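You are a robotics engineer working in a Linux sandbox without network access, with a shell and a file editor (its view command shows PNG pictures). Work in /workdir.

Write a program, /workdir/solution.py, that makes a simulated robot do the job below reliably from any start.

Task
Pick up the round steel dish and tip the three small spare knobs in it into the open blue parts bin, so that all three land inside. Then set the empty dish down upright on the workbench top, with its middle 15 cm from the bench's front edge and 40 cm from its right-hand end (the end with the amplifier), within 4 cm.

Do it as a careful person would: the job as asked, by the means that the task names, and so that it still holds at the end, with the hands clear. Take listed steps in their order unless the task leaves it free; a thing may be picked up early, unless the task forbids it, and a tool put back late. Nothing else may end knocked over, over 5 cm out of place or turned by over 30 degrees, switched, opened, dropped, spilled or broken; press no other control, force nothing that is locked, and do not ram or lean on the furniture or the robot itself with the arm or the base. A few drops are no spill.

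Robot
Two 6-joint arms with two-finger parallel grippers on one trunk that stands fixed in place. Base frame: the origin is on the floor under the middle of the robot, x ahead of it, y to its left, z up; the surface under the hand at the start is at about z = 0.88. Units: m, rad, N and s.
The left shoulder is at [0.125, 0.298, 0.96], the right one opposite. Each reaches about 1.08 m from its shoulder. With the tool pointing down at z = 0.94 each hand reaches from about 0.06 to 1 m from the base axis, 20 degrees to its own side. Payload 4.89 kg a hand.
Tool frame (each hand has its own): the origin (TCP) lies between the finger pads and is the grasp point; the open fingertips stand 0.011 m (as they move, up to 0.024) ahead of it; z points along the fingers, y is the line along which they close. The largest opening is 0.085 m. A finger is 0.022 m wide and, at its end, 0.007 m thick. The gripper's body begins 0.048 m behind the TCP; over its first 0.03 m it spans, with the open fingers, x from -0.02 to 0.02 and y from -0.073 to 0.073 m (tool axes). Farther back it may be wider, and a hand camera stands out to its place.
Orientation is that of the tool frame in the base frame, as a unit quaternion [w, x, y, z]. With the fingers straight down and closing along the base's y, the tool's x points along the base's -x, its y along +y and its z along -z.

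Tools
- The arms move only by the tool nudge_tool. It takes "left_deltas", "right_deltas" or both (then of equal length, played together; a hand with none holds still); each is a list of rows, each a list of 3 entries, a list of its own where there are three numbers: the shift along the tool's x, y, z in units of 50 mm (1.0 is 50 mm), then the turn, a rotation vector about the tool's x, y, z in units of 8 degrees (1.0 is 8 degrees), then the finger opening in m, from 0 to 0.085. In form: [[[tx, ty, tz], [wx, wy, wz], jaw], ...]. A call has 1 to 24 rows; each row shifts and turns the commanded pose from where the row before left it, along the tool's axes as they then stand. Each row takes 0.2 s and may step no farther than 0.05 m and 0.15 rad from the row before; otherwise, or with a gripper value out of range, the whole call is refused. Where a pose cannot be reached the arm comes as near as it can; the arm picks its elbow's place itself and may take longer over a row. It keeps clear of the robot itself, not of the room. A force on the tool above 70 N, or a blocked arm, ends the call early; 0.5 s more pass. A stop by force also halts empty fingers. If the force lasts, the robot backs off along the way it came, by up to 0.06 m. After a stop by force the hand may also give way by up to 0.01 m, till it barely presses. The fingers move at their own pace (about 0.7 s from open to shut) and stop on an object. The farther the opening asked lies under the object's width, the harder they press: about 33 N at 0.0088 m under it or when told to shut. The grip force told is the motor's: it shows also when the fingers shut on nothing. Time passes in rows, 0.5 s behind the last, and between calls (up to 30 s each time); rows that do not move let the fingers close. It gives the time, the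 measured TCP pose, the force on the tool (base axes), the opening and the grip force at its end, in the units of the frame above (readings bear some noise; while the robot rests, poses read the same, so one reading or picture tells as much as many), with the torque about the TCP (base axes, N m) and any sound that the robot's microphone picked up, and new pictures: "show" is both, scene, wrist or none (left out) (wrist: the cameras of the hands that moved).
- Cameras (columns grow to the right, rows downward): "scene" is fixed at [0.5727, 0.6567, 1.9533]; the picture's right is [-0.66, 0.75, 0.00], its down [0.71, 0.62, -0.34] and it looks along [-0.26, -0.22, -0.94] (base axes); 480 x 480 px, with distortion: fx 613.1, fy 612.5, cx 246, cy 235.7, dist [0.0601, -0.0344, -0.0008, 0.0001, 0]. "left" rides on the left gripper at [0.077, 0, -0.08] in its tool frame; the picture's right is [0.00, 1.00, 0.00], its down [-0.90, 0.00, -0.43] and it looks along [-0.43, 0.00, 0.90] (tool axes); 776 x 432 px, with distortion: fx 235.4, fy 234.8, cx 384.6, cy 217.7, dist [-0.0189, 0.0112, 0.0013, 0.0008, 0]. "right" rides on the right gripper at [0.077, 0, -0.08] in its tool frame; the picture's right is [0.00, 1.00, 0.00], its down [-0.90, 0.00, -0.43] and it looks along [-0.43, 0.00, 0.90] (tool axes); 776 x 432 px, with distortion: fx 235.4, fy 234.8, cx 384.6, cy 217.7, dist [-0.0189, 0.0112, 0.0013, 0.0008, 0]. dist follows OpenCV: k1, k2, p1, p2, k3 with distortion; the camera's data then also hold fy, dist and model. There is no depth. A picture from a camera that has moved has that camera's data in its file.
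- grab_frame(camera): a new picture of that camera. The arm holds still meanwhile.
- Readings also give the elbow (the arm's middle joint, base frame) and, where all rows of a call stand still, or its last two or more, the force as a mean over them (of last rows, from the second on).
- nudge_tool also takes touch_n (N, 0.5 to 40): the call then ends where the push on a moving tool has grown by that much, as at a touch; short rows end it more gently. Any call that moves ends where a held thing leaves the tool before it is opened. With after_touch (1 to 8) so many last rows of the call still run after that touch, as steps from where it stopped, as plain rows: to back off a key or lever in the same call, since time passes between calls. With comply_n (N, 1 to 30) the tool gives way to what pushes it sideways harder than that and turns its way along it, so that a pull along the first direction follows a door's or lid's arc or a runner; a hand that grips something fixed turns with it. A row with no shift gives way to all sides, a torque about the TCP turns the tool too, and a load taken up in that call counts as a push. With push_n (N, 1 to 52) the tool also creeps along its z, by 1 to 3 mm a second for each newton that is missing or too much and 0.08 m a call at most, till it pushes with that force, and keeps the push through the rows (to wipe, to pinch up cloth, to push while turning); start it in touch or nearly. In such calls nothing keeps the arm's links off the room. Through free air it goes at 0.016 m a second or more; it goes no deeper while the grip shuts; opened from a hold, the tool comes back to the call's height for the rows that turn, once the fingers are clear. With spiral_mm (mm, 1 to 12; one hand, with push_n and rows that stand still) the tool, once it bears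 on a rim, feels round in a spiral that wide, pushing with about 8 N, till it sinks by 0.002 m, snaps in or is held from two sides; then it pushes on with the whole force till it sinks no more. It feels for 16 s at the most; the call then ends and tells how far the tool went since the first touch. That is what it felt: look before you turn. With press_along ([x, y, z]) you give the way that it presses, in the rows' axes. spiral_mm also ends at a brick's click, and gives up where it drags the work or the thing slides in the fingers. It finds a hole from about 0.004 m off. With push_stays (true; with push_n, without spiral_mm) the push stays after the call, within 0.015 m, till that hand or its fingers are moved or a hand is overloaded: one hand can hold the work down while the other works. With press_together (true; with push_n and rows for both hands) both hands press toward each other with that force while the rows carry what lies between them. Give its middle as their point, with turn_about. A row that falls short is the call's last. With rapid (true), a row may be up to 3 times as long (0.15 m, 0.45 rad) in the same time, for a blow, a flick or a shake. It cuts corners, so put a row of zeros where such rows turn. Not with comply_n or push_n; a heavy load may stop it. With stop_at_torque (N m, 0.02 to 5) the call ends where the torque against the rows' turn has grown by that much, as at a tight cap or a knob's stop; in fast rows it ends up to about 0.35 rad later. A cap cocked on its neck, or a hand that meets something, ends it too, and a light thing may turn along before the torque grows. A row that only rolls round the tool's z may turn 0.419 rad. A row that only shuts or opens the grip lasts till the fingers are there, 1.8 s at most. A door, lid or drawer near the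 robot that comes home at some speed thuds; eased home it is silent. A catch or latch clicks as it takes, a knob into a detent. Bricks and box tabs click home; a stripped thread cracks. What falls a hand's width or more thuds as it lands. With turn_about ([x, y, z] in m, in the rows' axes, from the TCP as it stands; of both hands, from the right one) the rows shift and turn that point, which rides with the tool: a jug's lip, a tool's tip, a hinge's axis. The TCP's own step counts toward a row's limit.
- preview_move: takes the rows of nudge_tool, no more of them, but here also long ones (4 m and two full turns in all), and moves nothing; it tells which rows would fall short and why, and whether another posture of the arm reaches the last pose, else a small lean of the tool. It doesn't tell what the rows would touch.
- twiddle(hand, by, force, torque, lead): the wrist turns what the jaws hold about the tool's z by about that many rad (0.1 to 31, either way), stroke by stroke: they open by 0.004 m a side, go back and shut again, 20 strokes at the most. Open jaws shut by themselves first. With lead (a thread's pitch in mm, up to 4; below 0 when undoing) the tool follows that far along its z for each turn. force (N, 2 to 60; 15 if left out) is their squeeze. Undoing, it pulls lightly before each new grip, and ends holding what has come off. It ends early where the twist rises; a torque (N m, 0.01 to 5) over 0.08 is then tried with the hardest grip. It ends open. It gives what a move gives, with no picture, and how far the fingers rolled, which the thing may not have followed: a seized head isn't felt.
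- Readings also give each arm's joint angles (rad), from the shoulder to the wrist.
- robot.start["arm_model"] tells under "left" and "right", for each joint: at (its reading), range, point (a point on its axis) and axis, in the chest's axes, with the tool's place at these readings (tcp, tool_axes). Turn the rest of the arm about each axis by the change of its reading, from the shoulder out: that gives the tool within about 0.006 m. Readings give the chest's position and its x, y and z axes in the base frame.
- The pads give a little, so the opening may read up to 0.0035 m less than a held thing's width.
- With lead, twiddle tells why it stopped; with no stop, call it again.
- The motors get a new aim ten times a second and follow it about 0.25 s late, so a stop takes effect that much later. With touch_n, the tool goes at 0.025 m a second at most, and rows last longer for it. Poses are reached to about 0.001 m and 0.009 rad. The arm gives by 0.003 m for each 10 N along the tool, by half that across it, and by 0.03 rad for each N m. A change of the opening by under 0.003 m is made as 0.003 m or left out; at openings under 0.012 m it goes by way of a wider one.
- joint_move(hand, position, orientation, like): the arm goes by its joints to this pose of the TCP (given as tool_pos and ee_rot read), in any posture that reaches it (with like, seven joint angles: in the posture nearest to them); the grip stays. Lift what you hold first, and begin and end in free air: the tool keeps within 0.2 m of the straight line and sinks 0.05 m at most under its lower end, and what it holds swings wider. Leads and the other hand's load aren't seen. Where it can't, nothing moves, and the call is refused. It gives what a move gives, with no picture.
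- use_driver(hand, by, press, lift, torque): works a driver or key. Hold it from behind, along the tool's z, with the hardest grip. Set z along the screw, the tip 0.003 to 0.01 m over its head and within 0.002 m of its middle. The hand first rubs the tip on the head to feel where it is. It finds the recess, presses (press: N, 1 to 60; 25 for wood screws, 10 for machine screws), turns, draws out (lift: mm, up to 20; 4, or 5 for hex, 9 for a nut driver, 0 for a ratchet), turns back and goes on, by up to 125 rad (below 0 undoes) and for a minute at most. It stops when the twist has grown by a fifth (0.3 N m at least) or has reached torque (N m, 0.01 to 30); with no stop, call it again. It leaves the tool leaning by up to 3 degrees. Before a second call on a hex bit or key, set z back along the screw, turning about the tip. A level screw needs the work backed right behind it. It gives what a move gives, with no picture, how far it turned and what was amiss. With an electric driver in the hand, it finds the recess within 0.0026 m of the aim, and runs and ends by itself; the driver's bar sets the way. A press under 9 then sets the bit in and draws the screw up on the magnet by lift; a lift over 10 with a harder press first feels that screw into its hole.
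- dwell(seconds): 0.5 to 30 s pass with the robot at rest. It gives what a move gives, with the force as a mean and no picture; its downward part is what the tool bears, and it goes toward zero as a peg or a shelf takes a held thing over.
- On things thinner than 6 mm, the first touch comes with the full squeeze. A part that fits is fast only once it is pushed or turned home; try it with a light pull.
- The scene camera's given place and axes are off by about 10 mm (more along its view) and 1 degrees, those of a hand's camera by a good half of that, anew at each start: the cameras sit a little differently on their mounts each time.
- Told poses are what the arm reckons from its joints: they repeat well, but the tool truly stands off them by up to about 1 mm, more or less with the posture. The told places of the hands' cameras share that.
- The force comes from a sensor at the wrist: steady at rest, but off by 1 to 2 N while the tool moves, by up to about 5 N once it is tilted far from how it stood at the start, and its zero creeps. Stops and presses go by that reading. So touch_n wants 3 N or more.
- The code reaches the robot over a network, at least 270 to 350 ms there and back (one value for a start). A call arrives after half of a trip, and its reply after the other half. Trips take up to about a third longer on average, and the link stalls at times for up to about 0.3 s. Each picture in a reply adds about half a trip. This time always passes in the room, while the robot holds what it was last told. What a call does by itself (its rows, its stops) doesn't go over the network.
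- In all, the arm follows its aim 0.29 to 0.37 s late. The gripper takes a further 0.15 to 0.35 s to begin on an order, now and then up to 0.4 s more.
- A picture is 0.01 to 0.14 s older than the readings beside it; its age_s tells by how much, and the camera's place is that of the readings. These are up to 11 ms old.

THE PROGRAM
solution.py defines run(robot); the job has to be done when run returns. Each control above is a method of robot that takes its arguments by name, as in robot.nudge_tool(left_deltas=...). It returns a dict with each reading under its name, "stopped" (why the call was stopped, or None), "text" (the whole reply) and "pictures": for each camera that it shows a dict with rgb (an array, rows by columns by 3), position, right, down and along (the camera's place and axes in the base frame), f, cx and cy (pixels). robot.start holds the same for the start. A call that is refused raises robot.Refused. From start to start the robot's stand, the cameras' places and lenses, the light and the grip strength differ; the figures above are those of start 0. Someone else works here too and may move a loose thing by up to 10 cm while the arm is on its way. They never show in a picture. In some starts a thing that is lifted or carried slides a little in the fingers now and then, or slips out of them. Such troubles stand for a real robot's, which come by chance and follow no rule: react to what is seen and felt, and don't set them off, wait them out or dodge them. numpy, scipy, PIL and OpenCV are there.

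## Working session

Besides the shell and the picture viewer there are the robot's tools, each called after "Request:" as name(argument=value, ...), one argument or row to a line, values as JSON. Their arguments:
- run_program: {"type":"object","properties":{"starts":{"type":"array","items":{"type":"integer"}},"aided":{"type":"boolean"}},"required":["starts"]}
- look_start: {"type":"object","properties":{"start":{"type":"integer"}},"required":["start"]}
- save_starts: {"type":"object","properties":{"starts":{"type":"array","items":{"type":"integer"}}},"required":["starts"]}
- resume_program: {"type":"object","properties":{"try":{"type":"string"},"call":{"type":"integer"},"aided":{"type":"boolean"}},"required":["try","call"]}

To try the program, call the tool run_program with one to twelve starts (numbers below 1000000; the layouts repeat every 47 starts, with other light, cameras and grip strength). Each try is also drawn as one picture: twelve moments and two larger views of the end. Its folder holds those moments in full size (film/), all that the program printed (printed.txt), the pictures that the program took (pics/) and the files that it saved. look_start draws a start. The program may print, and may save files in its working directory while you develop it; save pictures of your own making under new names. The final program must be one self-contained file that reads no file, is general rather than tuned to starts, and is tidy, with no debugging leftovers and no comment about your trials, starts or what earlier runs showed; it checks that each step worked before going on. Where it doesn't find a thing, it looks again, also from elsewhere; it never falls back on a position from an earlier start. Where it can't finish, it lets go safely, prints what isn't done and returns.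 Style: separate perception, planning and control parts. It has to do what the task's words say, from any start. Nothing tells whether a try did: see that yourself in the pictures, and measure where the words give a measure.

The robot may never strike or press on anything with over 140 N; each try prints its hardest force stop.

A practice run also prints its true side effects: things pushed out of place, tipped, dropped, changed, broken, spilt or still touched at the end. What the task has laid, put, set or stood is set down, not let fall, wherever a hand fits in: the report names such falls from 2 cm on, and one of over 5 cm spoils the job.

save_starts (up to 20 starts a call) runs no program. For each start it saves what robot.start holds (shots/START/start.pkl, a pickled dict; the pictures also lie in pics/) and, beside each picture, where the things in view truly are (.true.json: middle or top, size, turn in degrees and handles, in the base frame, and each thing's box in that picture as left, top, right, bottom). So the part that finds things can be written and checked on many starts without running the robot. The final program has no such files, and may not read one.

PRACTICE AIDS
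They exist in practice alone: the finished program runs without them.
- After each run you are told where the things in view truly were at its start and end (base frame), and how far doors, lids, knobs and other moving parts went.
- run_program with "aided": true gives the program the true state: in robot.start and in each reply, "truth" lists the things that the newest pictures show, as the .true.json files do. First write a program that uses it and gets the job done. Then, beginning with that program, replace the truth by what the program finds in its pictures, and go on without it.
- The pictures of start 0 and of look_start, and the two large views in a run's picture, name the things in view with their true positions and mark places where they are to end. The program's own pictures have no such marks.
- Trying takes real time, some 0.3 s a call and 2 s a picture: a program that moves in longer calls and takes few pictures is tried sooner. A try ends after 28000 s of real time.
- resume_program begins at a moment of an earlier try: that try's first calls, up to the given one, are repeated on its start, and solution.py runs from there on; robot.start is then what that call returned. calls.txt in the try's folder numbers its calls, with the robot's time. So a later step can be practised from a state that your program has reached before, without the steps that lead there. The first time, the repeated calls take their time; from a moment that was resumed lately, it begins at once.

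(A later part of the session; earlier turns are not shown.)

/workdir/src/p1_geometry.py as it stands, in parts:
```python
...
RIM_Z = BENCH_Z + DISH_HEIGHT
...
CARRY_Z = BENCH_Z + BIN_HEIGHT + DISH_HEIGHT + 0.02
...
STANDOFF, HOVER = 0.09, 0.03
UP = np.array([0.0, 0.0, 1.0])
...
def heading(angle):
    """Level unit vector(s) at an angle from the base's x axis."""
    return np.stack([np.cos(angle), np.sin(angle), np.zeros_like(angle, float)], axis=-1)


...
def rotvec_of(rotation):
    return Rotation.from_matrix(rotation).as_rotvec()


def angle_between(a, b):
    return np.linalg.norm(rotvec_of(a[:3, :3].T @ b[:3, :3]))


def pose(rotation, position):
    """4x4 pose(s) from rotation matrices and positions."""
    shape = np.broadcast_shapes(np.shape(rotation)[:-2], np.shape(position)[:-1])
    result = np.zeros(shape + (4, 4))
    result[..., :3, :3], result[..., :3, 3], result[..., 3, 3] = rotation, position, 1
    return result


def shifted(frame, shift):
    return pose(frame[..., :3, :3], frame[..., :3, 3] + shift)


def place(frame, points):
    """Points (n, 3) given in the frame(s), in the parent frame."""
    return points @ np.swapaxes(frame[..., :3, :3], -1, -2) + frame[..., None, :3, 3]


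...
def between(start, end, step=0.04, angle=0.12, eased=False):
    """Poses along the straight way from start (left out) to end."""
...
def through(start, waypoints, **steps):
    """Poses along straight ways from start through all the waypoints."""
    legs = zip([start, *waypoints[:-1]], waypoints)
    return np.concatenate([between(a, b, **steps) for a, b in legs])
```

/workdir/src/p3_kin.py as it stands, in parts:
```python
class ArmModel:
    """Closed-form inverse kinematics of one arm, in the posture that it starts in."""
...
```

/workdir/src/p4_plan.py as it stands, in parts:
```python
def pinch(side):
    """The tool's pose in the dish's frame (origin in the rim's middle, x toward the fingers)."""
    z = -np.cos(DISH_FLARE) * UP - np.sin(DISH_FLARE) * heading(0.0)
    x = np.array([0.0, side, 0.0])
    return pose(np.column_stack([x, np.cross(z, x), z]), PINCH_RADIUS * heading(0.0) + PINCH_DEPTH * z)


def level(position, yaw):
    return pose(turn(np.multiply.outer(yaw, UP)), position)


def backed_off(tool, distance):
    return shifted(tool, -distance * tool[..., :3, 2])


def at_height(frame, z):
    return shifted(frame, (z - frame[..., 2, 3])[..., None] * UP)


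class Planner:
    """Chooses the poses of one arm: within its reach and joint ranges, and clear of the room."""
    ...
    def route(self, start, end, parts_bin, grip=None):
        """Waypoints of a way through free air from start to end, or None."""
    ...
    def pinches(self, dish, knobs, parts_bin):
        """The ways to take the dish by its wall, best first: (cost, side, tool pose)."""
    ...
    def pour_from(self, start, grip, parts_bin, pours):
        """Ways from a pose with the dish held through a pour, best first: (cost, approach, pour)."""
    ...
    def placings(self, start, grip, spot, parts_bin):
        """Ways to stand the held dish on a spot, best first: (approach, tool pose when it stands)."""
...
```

```bash
cd /workdir; cat > src/p5_control.py <<'E'


class Trouble(Exception):
    """A step did not work."""


class Dropped(Trouble):
    """The dish has left the fingers."""


class Hand:
    """Moves one arm along paths of tool poses and checks that it got there."""

    ROWS = 24
    EMPTY_OPENING = 0.0013

    def __init__(self, robot, name):
        self.robot, self.name = robot, name
        self.reading = robot.start
        self.jaw = min(self.read("opening"), 0.085)
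        self.holding = False

    def read(self, what):
        return self.reading[f"{self.name}_{what}"]

    @property
    def tool(self):
        w, x, y, z = self.read("ee_rot")
        return pose(Rotation.from_quat([x, y, z, w]).as_matrix(), self.read("tool_pos"))

    def _rows(self, path):
        rows = []
        for a, b in zip([self.tool, *path], path):
            step = np.linalg.inv(a) @ b
            rows.append([(step[:3, 3] / 0.05).tolist(), (rotvec_of(step[:3, :3]) / np.radians(8)).tolist(),
                         float(self.jaw)])
        return {f"{self.name}_deltas": rows}

    def can_reach(self, waypoints):
        reply = self.robot.preview_move(**self._rows(waypoints))
        return "fall short" not in reply["text"]

    def _send(self, path, **options):
        self.reading = self.robot.nudge_tool(**self._rows(path), **options)
        LOG(self)
        if self.holding and ("left the tool" in (self.reading["stopped"] or "")
                             or self.read("opening") < self.EMPTY_OPENING):
            self.holding = False
            raise Dropped("the dish slipped out of the fingers")

    def follow(self, path):
        """Runs through free air along closely spaced poses."""
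        for part in np.array_split(path, -(-len(path) // self.ROWS)):
            self._send(part)
            miss = np.linalg.norm(self.tool[:3, 3] - part[-1, :3, 3])
            if self.reading["stopped"] or miss > 0.008 or angle_between(self.tool, part[-1]) > 0.04:
                raise Trouble(f"the {self.name} arm stopped short: {self.reading['stopped'] or 'no reach'}")

    def go(self, *waypoints, step=0.04, angle=0.11):
        self.follow(through(self.tool, waypoints, step=step, angle=angle, eased=self.holding))

    def feel(self, end, force, step=0.005):
        """Goes slowly toward a pose; tells whether it touched something on the way."""
        path = between(self.tool, end, step=step)
        for part in np.array_split(path, -(-len(path) // self.ROWS)):
            self._send(part, touch_n=force)
            if self.reading["stopped"]:
                return True
        return False

    def set_jaw(self, opening):
        self.jaw, self.holding = opening, False
        self._send([self.tool])

    def look(self):
        return self.robot.grab_frame(camera=self.name)["pictures"][self.name]
E
cat > dev/aided_main.py <<'E'
from types import SimpleNamespace as NS
np.set_printoptions(precision=3,suppress=True,linewidth=200)
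TR={}
def note(r):
    for t in r.get('truth',[]): TR[t['name']]=t
def LOG(h):
    note(h.reading); d=TR['steel parts dish']; T=h.tool
    rel=np.linalg.inv(T)@np.r_[d['centre'],1]
    print('t %.1f'%h.reading['time_s'],h.name,T[:3,3],'open',h.read('opening'),h.read('grip_force'),'dish',d['centre'],d['tilt'],'rel',(rel[:3]*1000).round(0) if h.holding else '',h.reading['stopped'] or '',[l for l in h.reading['text'].split('\n') if 'sound' in l or 'heard' in l] or '')
def world():
    w=TR['workbench top']; u=-heading(np.radians(w['yaw'])); v=np.cross(u,UP)
    bench=NS(corner=np.array(w['top'])-0.72*u-0.435*v,along=u,inward=v)
    b=TR['knob bin']; F=level(np.array([*b['centre'][:2],0.88]),np.radians(b['yaw']+90))
    return bench,NS(frame=F,contents=place(F,np.array([[-0.03,0,0],[0.05,0,0]]))),np.array([*TR['steel parts dish']['centre'][:2],RIM_Z]),[np.array(TR[k+' spare knob']['centre']) for k in ('white','black','cream')]
import pickle
N=[0]
def snap(robot,cam,tag,hand=None):
    r=robot.grab_frame(camera=cam); note(r); r['tool']=None if hand is None else hand.tool; r['TR']=dict(TR); pickle.dump(r,open(f'{N[0]:02d}_{tag}.pkl','wb')); N[0]+=1
def knobs(): print('   knobs',[(k,TR[k+' spare knob']['centre'],TR[k+' spare knob']['tilt'],TR[k+' spare knob']['yaw']) for k in ('white','black','cream','brown','gold') if k+' spare knob' in TR],TR['knob bin']['centre'],TR['knob bin']['yaw'])
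def run(robot):
    note(robot.start); bench,pb,dish,kn=world()
    idle=Hand(robot,'right'); idle.go(pose(np.diag([-1.,1,-1]),[0.40,-0.45,1.30])); snap(robot,'right','park')
    hand=Hand(robot,'left'); P=Planner(ArmModel(robot.start,'left'),bench)
    goal=bench.corner+0.40*bench.along+0.15*bench.inward
    emptied=False
    for attempt in range(4):
      try:
        for look in range(3):
            bench,pb,dish,kn=world()
            if emptied: kn=[]
            pours={s:P.pours(pinch(s),pb) for s in (1,-1)}
            best=None
            opts=[]
            for c,side,tool in P.pinches(dish,kn,pb):
                lift=at_height(tool,np.array(CARRY_Z))
                if pours[side]: opts.append((c+min(pc+0.5*angle_between(lift,t[0]) for pc,t in pours[side])+0.1*angle_between(hand.tool,tool),side,tool,lift))
            for c,side,tool,lift in sorted(opts,key=lambda o:o[0]):
                way=P.route(hand.tool,backed_off(tool,STANDOFF),pb)
                plan=next(P.pour_from(lift,pinch(side),pb,pours[side]),None)
                if way is not None and plan is not None and hand.can_reach([*way,tool,lift,*plan[1],*plan[2]]): break
                print('rejected',c,way is None,plan is None)
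            print('plan',c,side,len(way),plan[0])
            hand.jaw=0.03; hand.go(*way); snap(robot,'left','pre',hand)
            if np.linalg.norm(world()[2]-dish)<0.004: break
            print('MOVED dish',world()[2]-dish)
        G=pinch(side)
        hand.go(tool,step=0.02); hand.set_jaw(0); hand.holding=True; snap(robot,'left','shut',hand)
        hand.go(lift,step=0.03); snap(robot,'left','lift',hand)
        if not emptied:
            pb2=world()[1]
            if np.abs(pb2.frame-pb.frame).max()>0.004: print('MOVED bin',pb2.frame[:3,3]-pb.frame[:3,3]); pb=pb2; plan=next(P.pour_from(hand.tool,G,pb,P.pours(G,pb)))
            _,appr,pour=plan
            hand.go(*appr,step=0.03); snap(robot,'left','stage',hand)
            hand.follow(through(hand.tool,pour[1:6],step=0.02,angle=0.11)); snap(robot,'left','brink',hand)
            hand.follow(through(hand.tool,pour[6:],step=0.01,angle=0.04)); snap(robot,'left','tipped',hand); emptied=True; knobs()
            hand.follow(through(hand.tool,pour[-2::-1],step=0.025,angle=0.11)); snap(robot,'left','back',hand); knobs()
        appr,down=next(P.placings(hand.tool,G,goal,pb))
        hand.go(*appr,step=0.035); snap(robot,'left','hover',hand)
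        print('touch',hand.feel(shifted(down,-0.006*UP),4))
        hand.set_jaw(0.03); hand.go(backed_off(hand.tool,STANDOFF)); snap(robot,'left','end',hand); snap(robot,'scene','end'); knobs()
        print('goal miss',np.array(TR['steel parts dish']['centre'])-goal); return
      except Dropped as e:
        print('DROPPED'); robot.dwell(seconds=1); snap(robot,'left','drop',hand); snap(robot,'scene','drop'); knobs(); print(TR['steel parts dish'])
        if TR['steel parts dish']['tilt']>10 or TR['steel parts dish']['centre'][2]>0.905: return
        hand.set_jaw(0.03); hand.go(shifted(hand.tool,0.05*UP))
E
cat src/p1_geometry.py src/p3_kin.py src/p4_plan.py src/p5_control.py dev/aided_main.py > solution.py
```

```text
(no output)
```

Request:
run_program(
  starts=[0,1,2,4],
  aided=true,
)

```text
start 0: the program ran to its end; ended at 47 s after 25 calls; force stops 0; side effects: none; picture: runs/007_start0/film.png
truly, at the start (base frame, m): steel parts dish middle [0.44, 0.45, 0.901], turned -90.0 degrees; knob bin middle [0.45, 0.7, 0.942], turned 0.0 degrees; white spare knob middle [0.44, 0.475, 0.901], turned -90.0 degrees; black spare knob middle [0.46, 0.43, 0.901], turned -90.0 degrees; cream spare knob middle [0.42, 0.43, 0.901], turned -90.0 degrees; workbench top top [0.735, 0.56, 0.88], turned -90.0 degrees
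truly, at the end (base frame, m): steel parts dish middle [0.449, 0.241, 0.901], turned -94.0 degrees; knob bin middle [0.45, 0.7, 0.942], turned 0.0 degrees; white spare knob middle [0.506, 0.614, 0.891], turned -123.0 degrees; black spare knob middle [0.452, 0.608, 0.895], turned 16.0 degrees; cream spare knob middle [0.438, 0.634, 0.891], turned 146.0 degrees; workbench top top [0.735, 0.56, 0.88], turned -90.0 degrees; spare guitar neck middle [0.628, 0.291, 0.89], turned -90.0 degrees; sanding block middle [0.81, 0.09, 0.895], turned -10.0 degrees; soft cleaning sponge middle [0.81, 0.215, 0.895]; rosewood offcut middle [0.77, -0.05, 0.886], turned -85.0 degrees
t 3.5 right [ 0.399 -0.45   1.3  ] open 0.0853 0.2 dish [0.44, 0.45, 0.901] 0 rel   
plan 3.416717150084015 -1 1 3.3820099945196604
t 9.6 left [0.44  0.348 1.004] open 0.0304 0.1 dish [0.44, 0.45, 0.901] 0 rel   
t 12.2 left [0.441 0.378 0.921] open 0.0304 0.1 dish [0.44, 0.45, 0.901] 0 rel   
t 14.0 left [0.441 0.378 0.921] open 0.0053 31.4 dish [0.44, 0.45, 0.901] 0 rel   
t 17.1 left [0.44  0.378 1.067] open 0.0053 31.7 dish [0.44, 0.45, 1.044] 1 rel [ 0. 60. 45.]  
t 19.7 left [0.45  0.474 1.065] open 0.0053 31.7 dish [0.45, 0.546, 1.043] 1 rel [-0. 60. 46.]  
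t 23.5 left [0.451 0.542 1.118] open 0.0053 31.4 dish [0.451, 0.561, 1.044] 58 rel [-1. 60. 46.]  
t 29.1 left [0.449 0.651 1.131] open 0.0048 31.2 dish [0.45, 0.613, 1.065] 101 rel [-0. 61. 46.]  ['heard: thud, thud, thud']
   knobs [('white', [0.506, 0.614, 0.891], 180, -123.0), ('black', [0.452, 0.608, 0.895], 99, 16.0), ('cream', [0.438, 0.634, 0.891], 0, 146.0), ('brown', [0.467, 0.704, 0.891], 0, -103.0), ('gold', [0.45, 0.75, 0.891], 0, -90.0)] [0.45, 0.7, 0.942] 0.0
t 34.7 left [0.45  0.474 1.067] open 0.0048 31.0 dish [0.45, 0.546, 1.042] 3 rel [-0. 60. 47.]  
   knobs [('white', [0.506, 0.614, 0.891], 180, -123.0), ('black', [0.452, 0.608, 0.895], 99, 16.0), ('cream', [0.438, 0.634, 0.891], 0, 146.0), ('brown', [0.467, 0.704, 0.891], 0, -103.0), ('gold', [0.45, 0.75, 0.891], 0, -90.0)] [0.45, 0.7, 0.942] 0.0
t 39.3 left [0.449 0.168 0.948] open 0.0048 31.8 dish [0.448, 0.241, 0.925] 3 rel [ 1. 60. 46.]  
t 42.1 left [0.45  0.168 0.925] open 0.0048 31.1 dish [0.45, 0.241, 0.902] 2 rel [-1. 61. 47.] stopped in row 7 (left hand): the force on the tool changed by as much as was asked; the commanded pose now lies on the row's line, as far along as the tool got 
touch True
t 43.7 left [0.45  0.168 0.925] open 0.03 0.0 dish [0.449, 0.241, 0.901] 0 rel   
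t 45.3 left [0.449 0.138 1.01 ] open 0.03 0.0 dish [0.449, 0.241, 0.901] 0 rel   
   knobs [('white', [0.506, 0.614, 0.891], 180, -123.0), ('black', [0.452, 0.608, 0.895], 99, 16.0), ('cream', [0.438, 0.634, 0.891], 0, 146.0), ('brown', [0.467, 0.704, 0.891], 0, -103.0), ('gold', [0.45, 0.75, 0.891], 0, -90.0)] [0.45, 0.7, 0.942] 0.0
goal miss [-0.001  0.001  0.021]

start 1: the program ran to its end; ended at 51 s after 26 calls; force stops 0; side effects: none; picture: runs/007_start1/film.png
truly, at the start (base frame, m): steel parts dish middle [0.771, 0.007, 0.901], turned -135.0 degrees; knob bin middle [0.955, 0.177, 0.942], turned -45.0 degrees; white spare knob middle [0.788, 0.025, 0.901], turned -135.0 degrees; black spare knob middle [0.771, -0.021, 0.901], turned -135.0 degrees; cream spare knob middle [0.742, 0.007, 0.901], turned -135.0 degrees; workbench top top [1.057, -0.124, 0.88], turned -135.0 degrees
truly, at the end (base frame, m): steel parts dish middle [0.631, -0.149, 0.901], turned -134.0 degrees; knob bin middle [0.955, 0.177, 0.942], turned -45.0 degrees; workbench top top [1.057, -0.124, 0.88], turned -135.0 degrees; spare guitar neck middle [0.791, -0.238, 0.89], turned -135.0 degrees; top bench drawer middle [0.576, -0.251, 0.76], slid to 0.0 (shut 0.0, open 0.36); second bench drawer middle [0.576, -0.251, 0.615], slid to 0.0 (shut 0.0, open 0.36)
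truly, parts that move: top bench drawer slides from 0 (shut) to 360 (open) mm: 0 at the start, 0 to 0 on the way, 0 at the end; battery test key slides from 0 (shut) to 2 (open) mm: -0 at the start, -0 to -0 on the way, -0 at the end; second bench drawer slides from 0 (shut) to 360 (open) mm: 0 at the start, 0 to 0 on the way, 0 at the end
t 2.2 right [ 0.399 -0.45   1.3  ] open 0.0852 0.0 dish [0.771, 0.007, 0.901] 0 rel   
plan 4.325084621765863 1 1 4.262378920639205
t 9.1 left [0.719 0.097 1.005] open 0.0295 0.0 dish [0.771, 0.007, 0.901] 0 rel   
t 11.6 left [0.735 0.068 0.919] open 0.0295 0.0 dish [0.771, 0.007, 0.901] 0 rel   
t 13.3 left [0.735 0.068 0.919] open 0.0053 42.3 dish [0.772, 0.007, 0.901] 0 rel   
t 16.4 left [0.735 0.07  1.067] open 0.0053 42.6 dish [0.772, 0.009, 1.049] 0 rel [ -1. -61.  42.]  
t 20.3 left [0.913 0.206 1.065] open 0.0053 42.1 dish [0.95, 0.145, 1.046] 0 rel [ -1. -61.  42.]  
t 23.8 left [0.918 0.225 1.067] open 0.0053 42.4 dish [0.968, 0.17, 1.058] 57 rel [ -1. -62.  42.]  
t 29.4 left [0.871 0.196 1.11 ] open 0.0053 42.1 dish [0.922, 0.143, 1.115] 103 rel [ -0. -61.  41.]  ['heard: thud, thud, thud']
   knobs [('white', [0.927, 0.18, 0.891], 0, 124.0), ('black', [0.945, 0.24, 0.895], 99, 30.0), ('cream', [0.88, 0.175, 0.891], 180, 62.0), ('brown', [0.933, 0.156, 0.891], 0, -135.0), ('gold', [0.99, 0.212, 0.891], 0, -135.0)] [0.955, 0.177, 0.942] -45.0
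t 34.9 left [0.912 0.206 1.066] open 0.0053 42.5 dish [0.949, 0.144, 1.048] 0 rel [ -1. -61.  41.]  
   knobs [('white', [0.927, 0.18, 0.891], 0, 124.0), ('black', [0.946, 0.24, 0.895], 99, 30.0), ('cream', [0.88, 0.175, 0.891], 180, 62.0), ('brown', [0.933, 0.156, 0.891], 0, -135.0), ('gold', [0.99, 0.212, 0.891], 0, -135.0)] [0.955, 0.177, 0.942] -45.0
t 39.4 left [0.691 0.003 1.066] open 0.0053 41.7 dish [0.727, -0.058, 1.048] 1 rel [ -1. -60.  42.]  
t 42.9 left [ 0.594 -0.086  0.95 ] open 0.0053 42.0 dish [0.63, -0.148, 0.932] 0 rel [ -0. -61.  41.]  
t 46.1 left [ 0.594 -0.087  0.919] open 0.0053 42.1 dish [0.631, -0.149, 0.901] 0 rel [ -1. -62.  42.] stopped in row 8 (left hand): the force on the tool changed by as much as was asked; the commanded pose now lies on the row's line, as far along as the tool got 
touch True
t 47.8 left [ 0.594 -0.087  0.919] open 0.03 0.1 dish [0.631, -0.149, 0.901] 0 rel   
t 49.4 left [ 0.578 -0.06   1.004] open 0.03 0.1 dish [0.631, -0.149, 0.901] 0 rel   
   knobs [('white', [0.927, 0.18, 0.891], 0, 124.0), ('black', [0.946, 0.24, 0.895], 99, 30.0), ('cream', [0.88, 0.175, 0.891], 180, 62.0), ('brown', [0.933, 0.156, 0.891], 0, -135.0), ('gold', [0.99, 0.212, 0.891], 0, -135.0)] [0.955, 0.177, 0.942] -45.0
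goal miss [ 0.002 -0.     0.021]

start 2: the program ran to its end; ended at 48 s after 26 calls; force stops 0; side effects: none; picture: runs/007_start2/film.png
truly, at the start (base frame, m): steel parts dish middle [0.735, 0.043, 0.901], turned -135.0 degrees; knob bin middle [0.919, 0.212, 0.942], turned -45.0 degrees; white spare knob middle [0.753, 0.06, 0.901], turned -135.0 degrees; black spare knob middle [0.735, 0.014, 0.901], turned -135.0 degrees; cream spare knob middle [0.707, 0.043, 0.901], turned -135.0 degrees; workbench top top [1.022, -0.088, 0.88], turned -135.0 degrees
truly, at the end (base frame, m): steel parts dish middle [0.596, -0.113, 0.901], turned -134.0 degrees; knob bin middle [0.919, 0.212, 0.942], turned -45.0 degrees; white spare knob middle [0.877, 0.139, 0.891], turned -28.0 degrees; black spare knob middle [0.835, 0.154, 0.895], turned 30.0 degrees; cream spare knob middle [0.884, 0.252, 0.895], turned -23.0 degrees; workbench top top [1.022, -0.088, 0.88], turned -135.0 degrees; spare guitar neck middle [0.756, -0.203, 0.89], turned -135.0 degrees; brown spare knob middle [0.898, 0.191, 0.891], turned -135.0 degrees
truly, parts that move: top bench drawer slides from 0 (shut) to 360 (open) mm: 0 at the start, 0 to 0 on the way, 0 at the end; battery test key slides from 0 (shut) to 2 (open) mm: -0 at the start, -0 to -0 on the way, -0 at the end
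t 2.6 right [ 0.4  -0.45  1.3 ] open 0.0851 0.0 dish [0.735, 0.043, 0.901] 0 rel   
plan 3.9854812029020517 1 1 3.922775501775393
t 8.3 left [0.683 0.132 1.005] open 0.0304 0.1 dish [0.735, 0.043, 0.901] 0 rel   
t 10.6 left [0.7   0.105 0.92 ] open 0.0304 0.2 dish [0.735, 0.043, 0.901] 0 rel   
t 12.2 left [0.7   0.105 0.92 ] open 0.0052 20.7 dish [0.737, 0.043, 0.901] 0 rel   
t 15.2 left [0.7   0.106 1.067] open 0.0052 20.9 dish [0.737, 0.044, 1.047] 1 rel [ -1. -61.  44.]  
t 19.2 left [0.911 0.276 1.064] open 0.0052 20.6 dish [0.949, 0.214, 1.044] 1 rel [ -1. -61.  44.]  
t 22.6 left [0.883 0.26  1.068] open 0.0052 20.3 dish [0.934, 0.206, 1.058] 57 rel [ -1. -61.  43.]  
t 27.9 left [0.835 0.231 1.111] open 0.0052 20.1 dish [0.886, 0.178, 1.115] 102 rel [  0. -61.  41.]  ['heard: thud']
   knobs [('white', [0.877, 0.139, 0.891], 0, -28.0), ('black', [0.835, 0.154, 0.895], 99, 30.0), ('cream', [0.884, 0.252, 0.895], 99, -23.0), ('brown', [0.898, 0.191, 0.891], 0, -135.0), ('gold', [0.955, 0.248, 0.891], 0, -135.0)] [0.919, 0.212, 0.942] -45.0
t 33.2 left [0.911 0.275 1.065] open 0.0052 21.0 dish [0.948, 0.214, 1.044] 1 rel [ -1. -60.  44.]  
   knobs [('white', [0.877, 0.139, 0.891], 0, -28.0), ('black', [0.835, 0.154, 0.895], 99, 30.0), ('cream', [0.884, 0.252, 0.895], 99, -23.0), ('brown', [0.898, 0.191, 0.891], 0, -135.0), ('gold', [0.955, 0.248, 0.891], 0, -135.0)] [0.919, 0.212, 0.942] -45.0
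t 37.3 left [0.672 0.057 1.067] open 0.0052 20.1 dish [0.709, -0.005, 1.047] 1 rel [ -1. -61.  43.]  
t 41.0 left [ 0.559 -0.051  0.951] open 0.0052 20.3 dish [0.595, -0.113, 0.931] 1 rel [ -1. -61.  43.]  
t 44.0 left [ 0.559 -0.051  0.921] open 0.0052 20.7 dish [0.596, -0.113, 0.901] 0 rel [ -1. -61.  43.] stopped in row 8 (left hand): the force on the tool changed by as much as was asked; the commanded pose now lies on the row's line, as far along as the tool got 
touch True
t 45.6 left [ 0.559 -0.05   0.921] open 0.0301 0.1 dish [0.596, -0.113, 0.901] 0 rel   
t 47.1 left [ 0.543 -0.024  1.005] open 0.0301 0.1 dish [0.596, -0.113, 0.901] 0 rel   
   knobs [('white', [0.877, 0.139, 0.891], 0, -28.0), ('black', [0.835, 0.154, 0.895], 99, 30.0), ('cream', [0.884, 0.252, 0.895], 99, -23.0), ('brown', [0.898, 0.191, 0.891], 0, -135.0), ('gold', [0.955, 0.248, 0.891], 0, -135.0)] [0.919, 0.212, 0.942] -45.0
goal miss [ 0.002 -0.     0.021]

start 4: the program ran to its end; ended at 69 s after 40 calls; force stops 0; side effects: none; picture: runs/007_start4/film.png
truly, at the start (base frame, m): steel parts dish middle [0.7, 0.007, 0.901], turned -135.0 degrees; knob bin middle [0.884, 0.177, 0.942], turned -45.0 degrees; white spare knob middle [0.718, 0.025, 0.901], turned -135.0 degrees; black spare knob middle [0.7, -0.021, 0.901], turned -135.0 degrees; cream spare knob middle [0.672, 0.007, 0.901], turned -135.0 degrees; workbench top top [0.986, -0.124, 0.88], turned -135.0 degrees
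truly, at the end (base frame, m): steel parts dish middle [0.561, -0.147, 0.901], turned -125.0 degrees; knob bin middle [0.884, 0.177, 0.942], turned -45.0 degrees; white spare knob middle [0.869, 0.21, 0.891], turned 4.0 degrees; black spare knob middle [0.885, 0.117, 0.895], turned 25.0 degrees; cream spare knob middle [0.823, 0.169, 0.891], turned 104.0 degrees; workbench top top [0.986, -0.124, 0.88], turned -135.0 degrees; spare guitar neck middle [0.72, -0.238, 0.89], turned -135.0 degrees; brown spare knob middle [0.863, 0.156, 0.891], turned -135.0 degrees
truly, parts that move: top bench drawer slides from 0 (shut) to 360 (open) mm: 0 at the start, 0 to 0 on the way, 0 at the end; battery test key slides from 0 (shut) to 2 (open) mm: -0 at the start, -0 to -0 on the way, -0 at the end
.877 0.241 1.065] open 0.0052 36.3 dish [0.914, 0.179, 1.045] 0 rel [ -1. -61.  43.]  
   knobs [('white', [0.869, 0.21, 0.891], 180, 4.0), ('black', [0.885, 0.117, 0.895], 99, 25.0), ('cream', [0.823, 0.169, 0.891], 0, 104.0), ('brown', [0.863, 0.156, 0.891], 0, -135.0), ('gold', [0.919, 0.212, 0.891], 0, -135.0)] [0.884, 0.177, 0.942] -45.0
t 39.6 left [0.638 0.02  1.068] open 0.0052 36.1 dish [0.675, -0.042, 1.048] 1 rel [ -1. -61.  43.]  
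t 41.3 left [ 0.555 -0.056  1.068] open 0.0 29.2 dish [0.648, -0.075, 0.902] 1 rel [-70.  -3. 178.] stopped in row 5 (left hand): the held thing left the tool; the commanded pose is now the measured one ['heard: thud']
DROPPED
   knobs [('white', [0.869, 0.21, 0.891], 180, 4.0), ('black', [0.885, 0.117, 0.895], 99, 25.0), ('cream', [0.823, 0.169, 0.891], 0, 104.0), ('brown', [0.863, 0.156, 0.891], 0, -135.0), ('gold', [0.919, 0.212, 0.891], 0, -135.0)] [0.884, 0.177, 0.942] -45.0
{'name': 'steel parts dish', 'centre': [0.648, -0.075, 0.901], 'size': [0.15, 0.146, 0.042], 'yaw': -127.0, 'tilt': 0, 'foot_top_z': [0.88, 0.922]}
t 45.8 left [ 0.555 -0.056  1.068] open 0.03 0.0 dish [0.648, -0.075, 0.901] 0 rel   
t 47.2 left [ 0.555 -0.056  1.118] open 0.03 0.0 dish [0.648, -0.075, 0.901] 0 rel   
plan 3.908793380465342 1 1 3.9085367544022347
t 51.4 left [0.597 0.014 1.004] open 0.03 0.0 dish [0.648, -0.075, 0.901] 0 rel   
t 53.8 left [ 0.613 -0.012  0.921] open 0.03 0.1 dish [0.648, -0.075, 0.901] 0 rel   
t 55.6 left [ 0.613 -0.013  0.921] open 0.0029 32.9 dish [0.65, -0.073, 0.902] 1 rel   
t 58.7 left [ 0.612 -0.012  1.066] open 0.0029 33.3 dish [0.65, -0.073, 1.046] 1 rel [ -3. -61.  43.]  
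t 61.8 left [ 0.522 -0.088  0.951] open 0.0029 33.5 dish [0.561, -0.149, 0.931] 1 rel [ -3. -61.  43.]  
t 64.9 left [ 0.523 -0.086  0.921] open 0.0029 33.4 dish [0.561, -0.147, 0.902] 1 rel [ -2. -61.  43.] stopped in row 8 (left hand): the force on the tool changed by as much as was asked; the commanded pose now lies on the row's line, as far along as the tool got 
touch True
t 66.5 left [ 0.523 -0.086  0.921] open 0.03 0.1 dish [0.561, -0.147, 0.901] 0 rel   
t 68.1 left [ 0.507 -0.059  1.006] open 0.03 0.1 dish [0.561, -0.147, 0.901] 0 rel   
   knobs [('white', [0.869, 0.21, 0.891], 180, 4.0), ('black', [0.885, 0.117, 0.895], 99, 25.0), ('cream', [0.823, 0.169, 0.891], 0, 104.0), ('brown', [0.863, 0.156, 0.891], 0, -135.0), ('gold', [0.919, 0.212, 0.891], 0, -135.0)] [0.884, 0.177, 0.942] -45.0
goal miss [0.003 0.002 0.021]
```

```bash
cd /workdir; ls -R src dev | head -50; cat src/p1_geometry.py src/p3_kin.py
```

```text
dev:
a.png
aided_main.py
b.png
base.py
cam.py
exp3.py
exp4.py
m_left.png
m_right.png
m_scene.png
m_scene2.png
mont.py
pk.py
show.py
summ.py
t1.py
t2.py
t3.py
z.png

src:
p1_geometry.py
p3_kin.py
p4_plan.py
p5_control.py
import numpy as np
import cv2
from scipy import ndimage, optimize
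from scipy.spatial.transform import Rotation

# Sizes of the things, in metres.
BENCH_Z = 0.88
DISH_RADIUS, DISH_HEIGHT = 0.074, 0.042
DISH_FLOOR_RADIUS, DISH_DEPTH = 0.0615, 0.028
DISH_FLARE = np.radians(20)
BIN_LENGTH, BIN_WIDTH, BIN_HEIGHT, BIN_LOW_END = 0.235, 0.15, 0.125, 0.07
KNOB_RADIUS, KNOB_HEIGHT = 0.0125, 0.014
RIM_Z = BENCH_Z + DISH_HEIGHT

PINCH_RADIUS, PINCH_DEPTH = 0.0725, 0.002
CARRY_Z = BENCH_Z + BIN_HEIGHT + DISH_HEIGHT + 0.02
TRAVEL_Z = BENCH_Z + 0.24
STANDOFF, HOVER = 0.09, 0.03

UP = np.array([0.0, 0.0, 1.0])


def unit(v):
    return v / np.maximum(np.linalg.norm(v, axis=-1, keepdims=True), 1e-9)


def dot(a, b):
    return np.sum(a * b, axis=-1)


def heading(angle):
    """Level unit vector(s) at an angle from the base's x axis."""
    return np.stack([np.cos(angle), np.sin(angle), np.zeros_like(angle, float)], axis=-1)


def wrap(angle):
    return (angle + np.pi) % (2 * np.pi) - np.pi


def turn(rotvec):
    rotvec = np.asarray(rotvec, float)
    return Rotation.from_rotvec(rotvec.reshape(-1, 3)).as_matrix().reshape(rotvec.shape + (3,))


def rotvec_of(rotation):
    return Rotation.from_matrix(rotation).as_rotvec()


def angle_between(a, b):
    return np.linalg.norm(rotvec_of(a[:3, :3].T @ b[:3, :3]))


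def pose(rotation, position):
    """4x4 pose(s) from rotation matrices and positions."""
    shape = np.broadcast_shapes(np.shape(rotation)[:-2], np.shape(position)[:-1])
    result = np.zeros(shape + (4, 4))
    result[..., :3, :3], result[..., :3, 3], result[..., 3, 3] = rotation, position, 1
    return result


def shifted(frame, shift):
    return pose(frame[..., :3, :3], frame[..., :3, 3] + shift)


def place(frame, points):
    """Points (n, 3) given in the frame(s), in the parent frame."""
    return points @ np.swapaxes(frame[..., :3, :3], -1, -2) + frame[..., None, :3, 3]


def ring(radius, z, count):
    return radius * heading(np.arange(count) * 2 * np.pi / count) + z * UP


def between(start, end, step=0.04, angle=0.12, eased=False):
    """Poses along the straight way from start (left out) to end."""
    shift = end[:3, 3] - start[:3, 3]
    spin = rotvec_of(start[:3, :3].T @ end[:3, :3])
    length = max(np.linalg.norm(shift) / step, np.linalg.norm(spin) / angle)
    count = max(1, int(np.ceil(length * (1.5 if eased else 1.0))))
    s = np.arange(1, count + 1)[:, None] / count
    if eased:
        s = s * s * (3 - 2 * s)
    return pose(start[:3, :3] @ turn(s * spin), start[:3, 3] + s * shift)


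def through(start, waypoints, **steps):
    """Poses along straight ways from start through all the waypoints."""
    legs = zip([start, *waypoints[:-1]], waypoints)
    return np.concatenate([between(a, b, **steps) for a, b in legs])


class ArmModel:
    """Closed-form inverse kinematics of one arm, in the posture that it starts in."""

    JOINTS = [0, 1, 3, 4, 5, 6]

    def __init__(self, start, hand):
        model = start["arm_model"][hand]
        chest = np.array(start["chest position"])
        point = np.array(model["point"])[self.JOINTS] + chest
        axis = unit(np.array(model["axis"])[self.JOINTS])
        tool = pose(np.array(model["tool_axes"]).T, np.array(model["tcp"]) + chest)
        self.at = np.array(model["at"])[self.JOINTS]
        self.range = np.array(model["range"])[self.JOINTS]
        self.base, normal = point[0], axis[1]
        self.hand_length = dot(tool[:3, 3] - point[4], tool[:3, 2])
        wrist = tool[:3, 3] - self.hand_length * tool[:3, 2]
        flat = point - np.outer(point @ normal, normal)
        self.upper = np.linalg.norm(flat[2] - flat[1])
        self.fore = np.linalg.norm(flat[3] - flat[2])
        self.offset = dot(wrist - self.base, normal)
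        self.wrist_length = np.linalg.norm(wrist - point[4])
        link = unit(wrist - point[4])
        self.shoulder_side = np.sign(np.cross(wrist - self.base, normal)[2])
        self.wrist_side = np.sign(dot(link, np.cross(normal, tool[:3, 2])))
        self.signs = np.sign([axis[0, 2], 1, dot(axis[2], normal), dot(axis[3], normal),
                              dot(axis[4], link), dot(axis[5], tool[:3, 2])])
        self.zero = self._solve(tool)[0]

    def _solve(self, tools):
        """Angles between the links, the joints' places, and the reach left over."""
        def angle(a, b, about):
            return np.arctan2(dot(np.cross(a, b), about), dot(a, b))

        z = tools[..., :3, 2]
        wrist = tools[..., :3, 3] - self.hand_length * z
        out = wrist - self.base
        radius = np.hypot(out[..., 0], out[..., 1])
        bearing = np.arctan2(out[..., 1], out[..., 0]) + self.shoulder_side * np.arccos(
            np.clip(self.offset / radius, -1, 1))
        normal = heading(bearing)
        link = self.wrist_side * unit(np.cross(normal, z))
        knuckle = wrist - self.wrist_length * link
        forearm_end = knuckle - self.offset * normal
        span = np.linalg.norm(forearm_end - self.base, axis=-1)[..., None]
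        along = (forearm_end - self.base) / span
        near = (span ** 2 + self.upper ** 2 - self.fore ** 2) / (2 * span)
        rise = np.sqrt(np.maximum(self.upper ** 2 - near ** 2, 0))
        elbow = self.base + near * along + rise * self.shoulder_side * np.cross(along, normal)
        upper, fore = elbow - self.base, forearm_end - elbow
        angles = np.stack([bearing, angle(UP, upper, normal), angle(upper, fore, normal),
                           angle(fore, link, normal), angle(normal, z, link),
                           angle(link, tools[..., :3, 0], z)], axis=-1)
        joints = dict(elbow=elbow, forearm_end=forearm_end, knuckle=knuckle, wrist=wrist,
                      normal=normal, link=link)
        return angles, joints, self.upper + self.fore - span[..., 0]

    def solve(self, tools):
        """Joint readings within the ranges, the joints' places and the reach left over."""
        angles, joints, spare = self._solve(tools)
        middle = self.range.mean(axis=1)
        return middle + wrap(self.at + self.signs * (angles - self.zero) - middle), joints, spare
```

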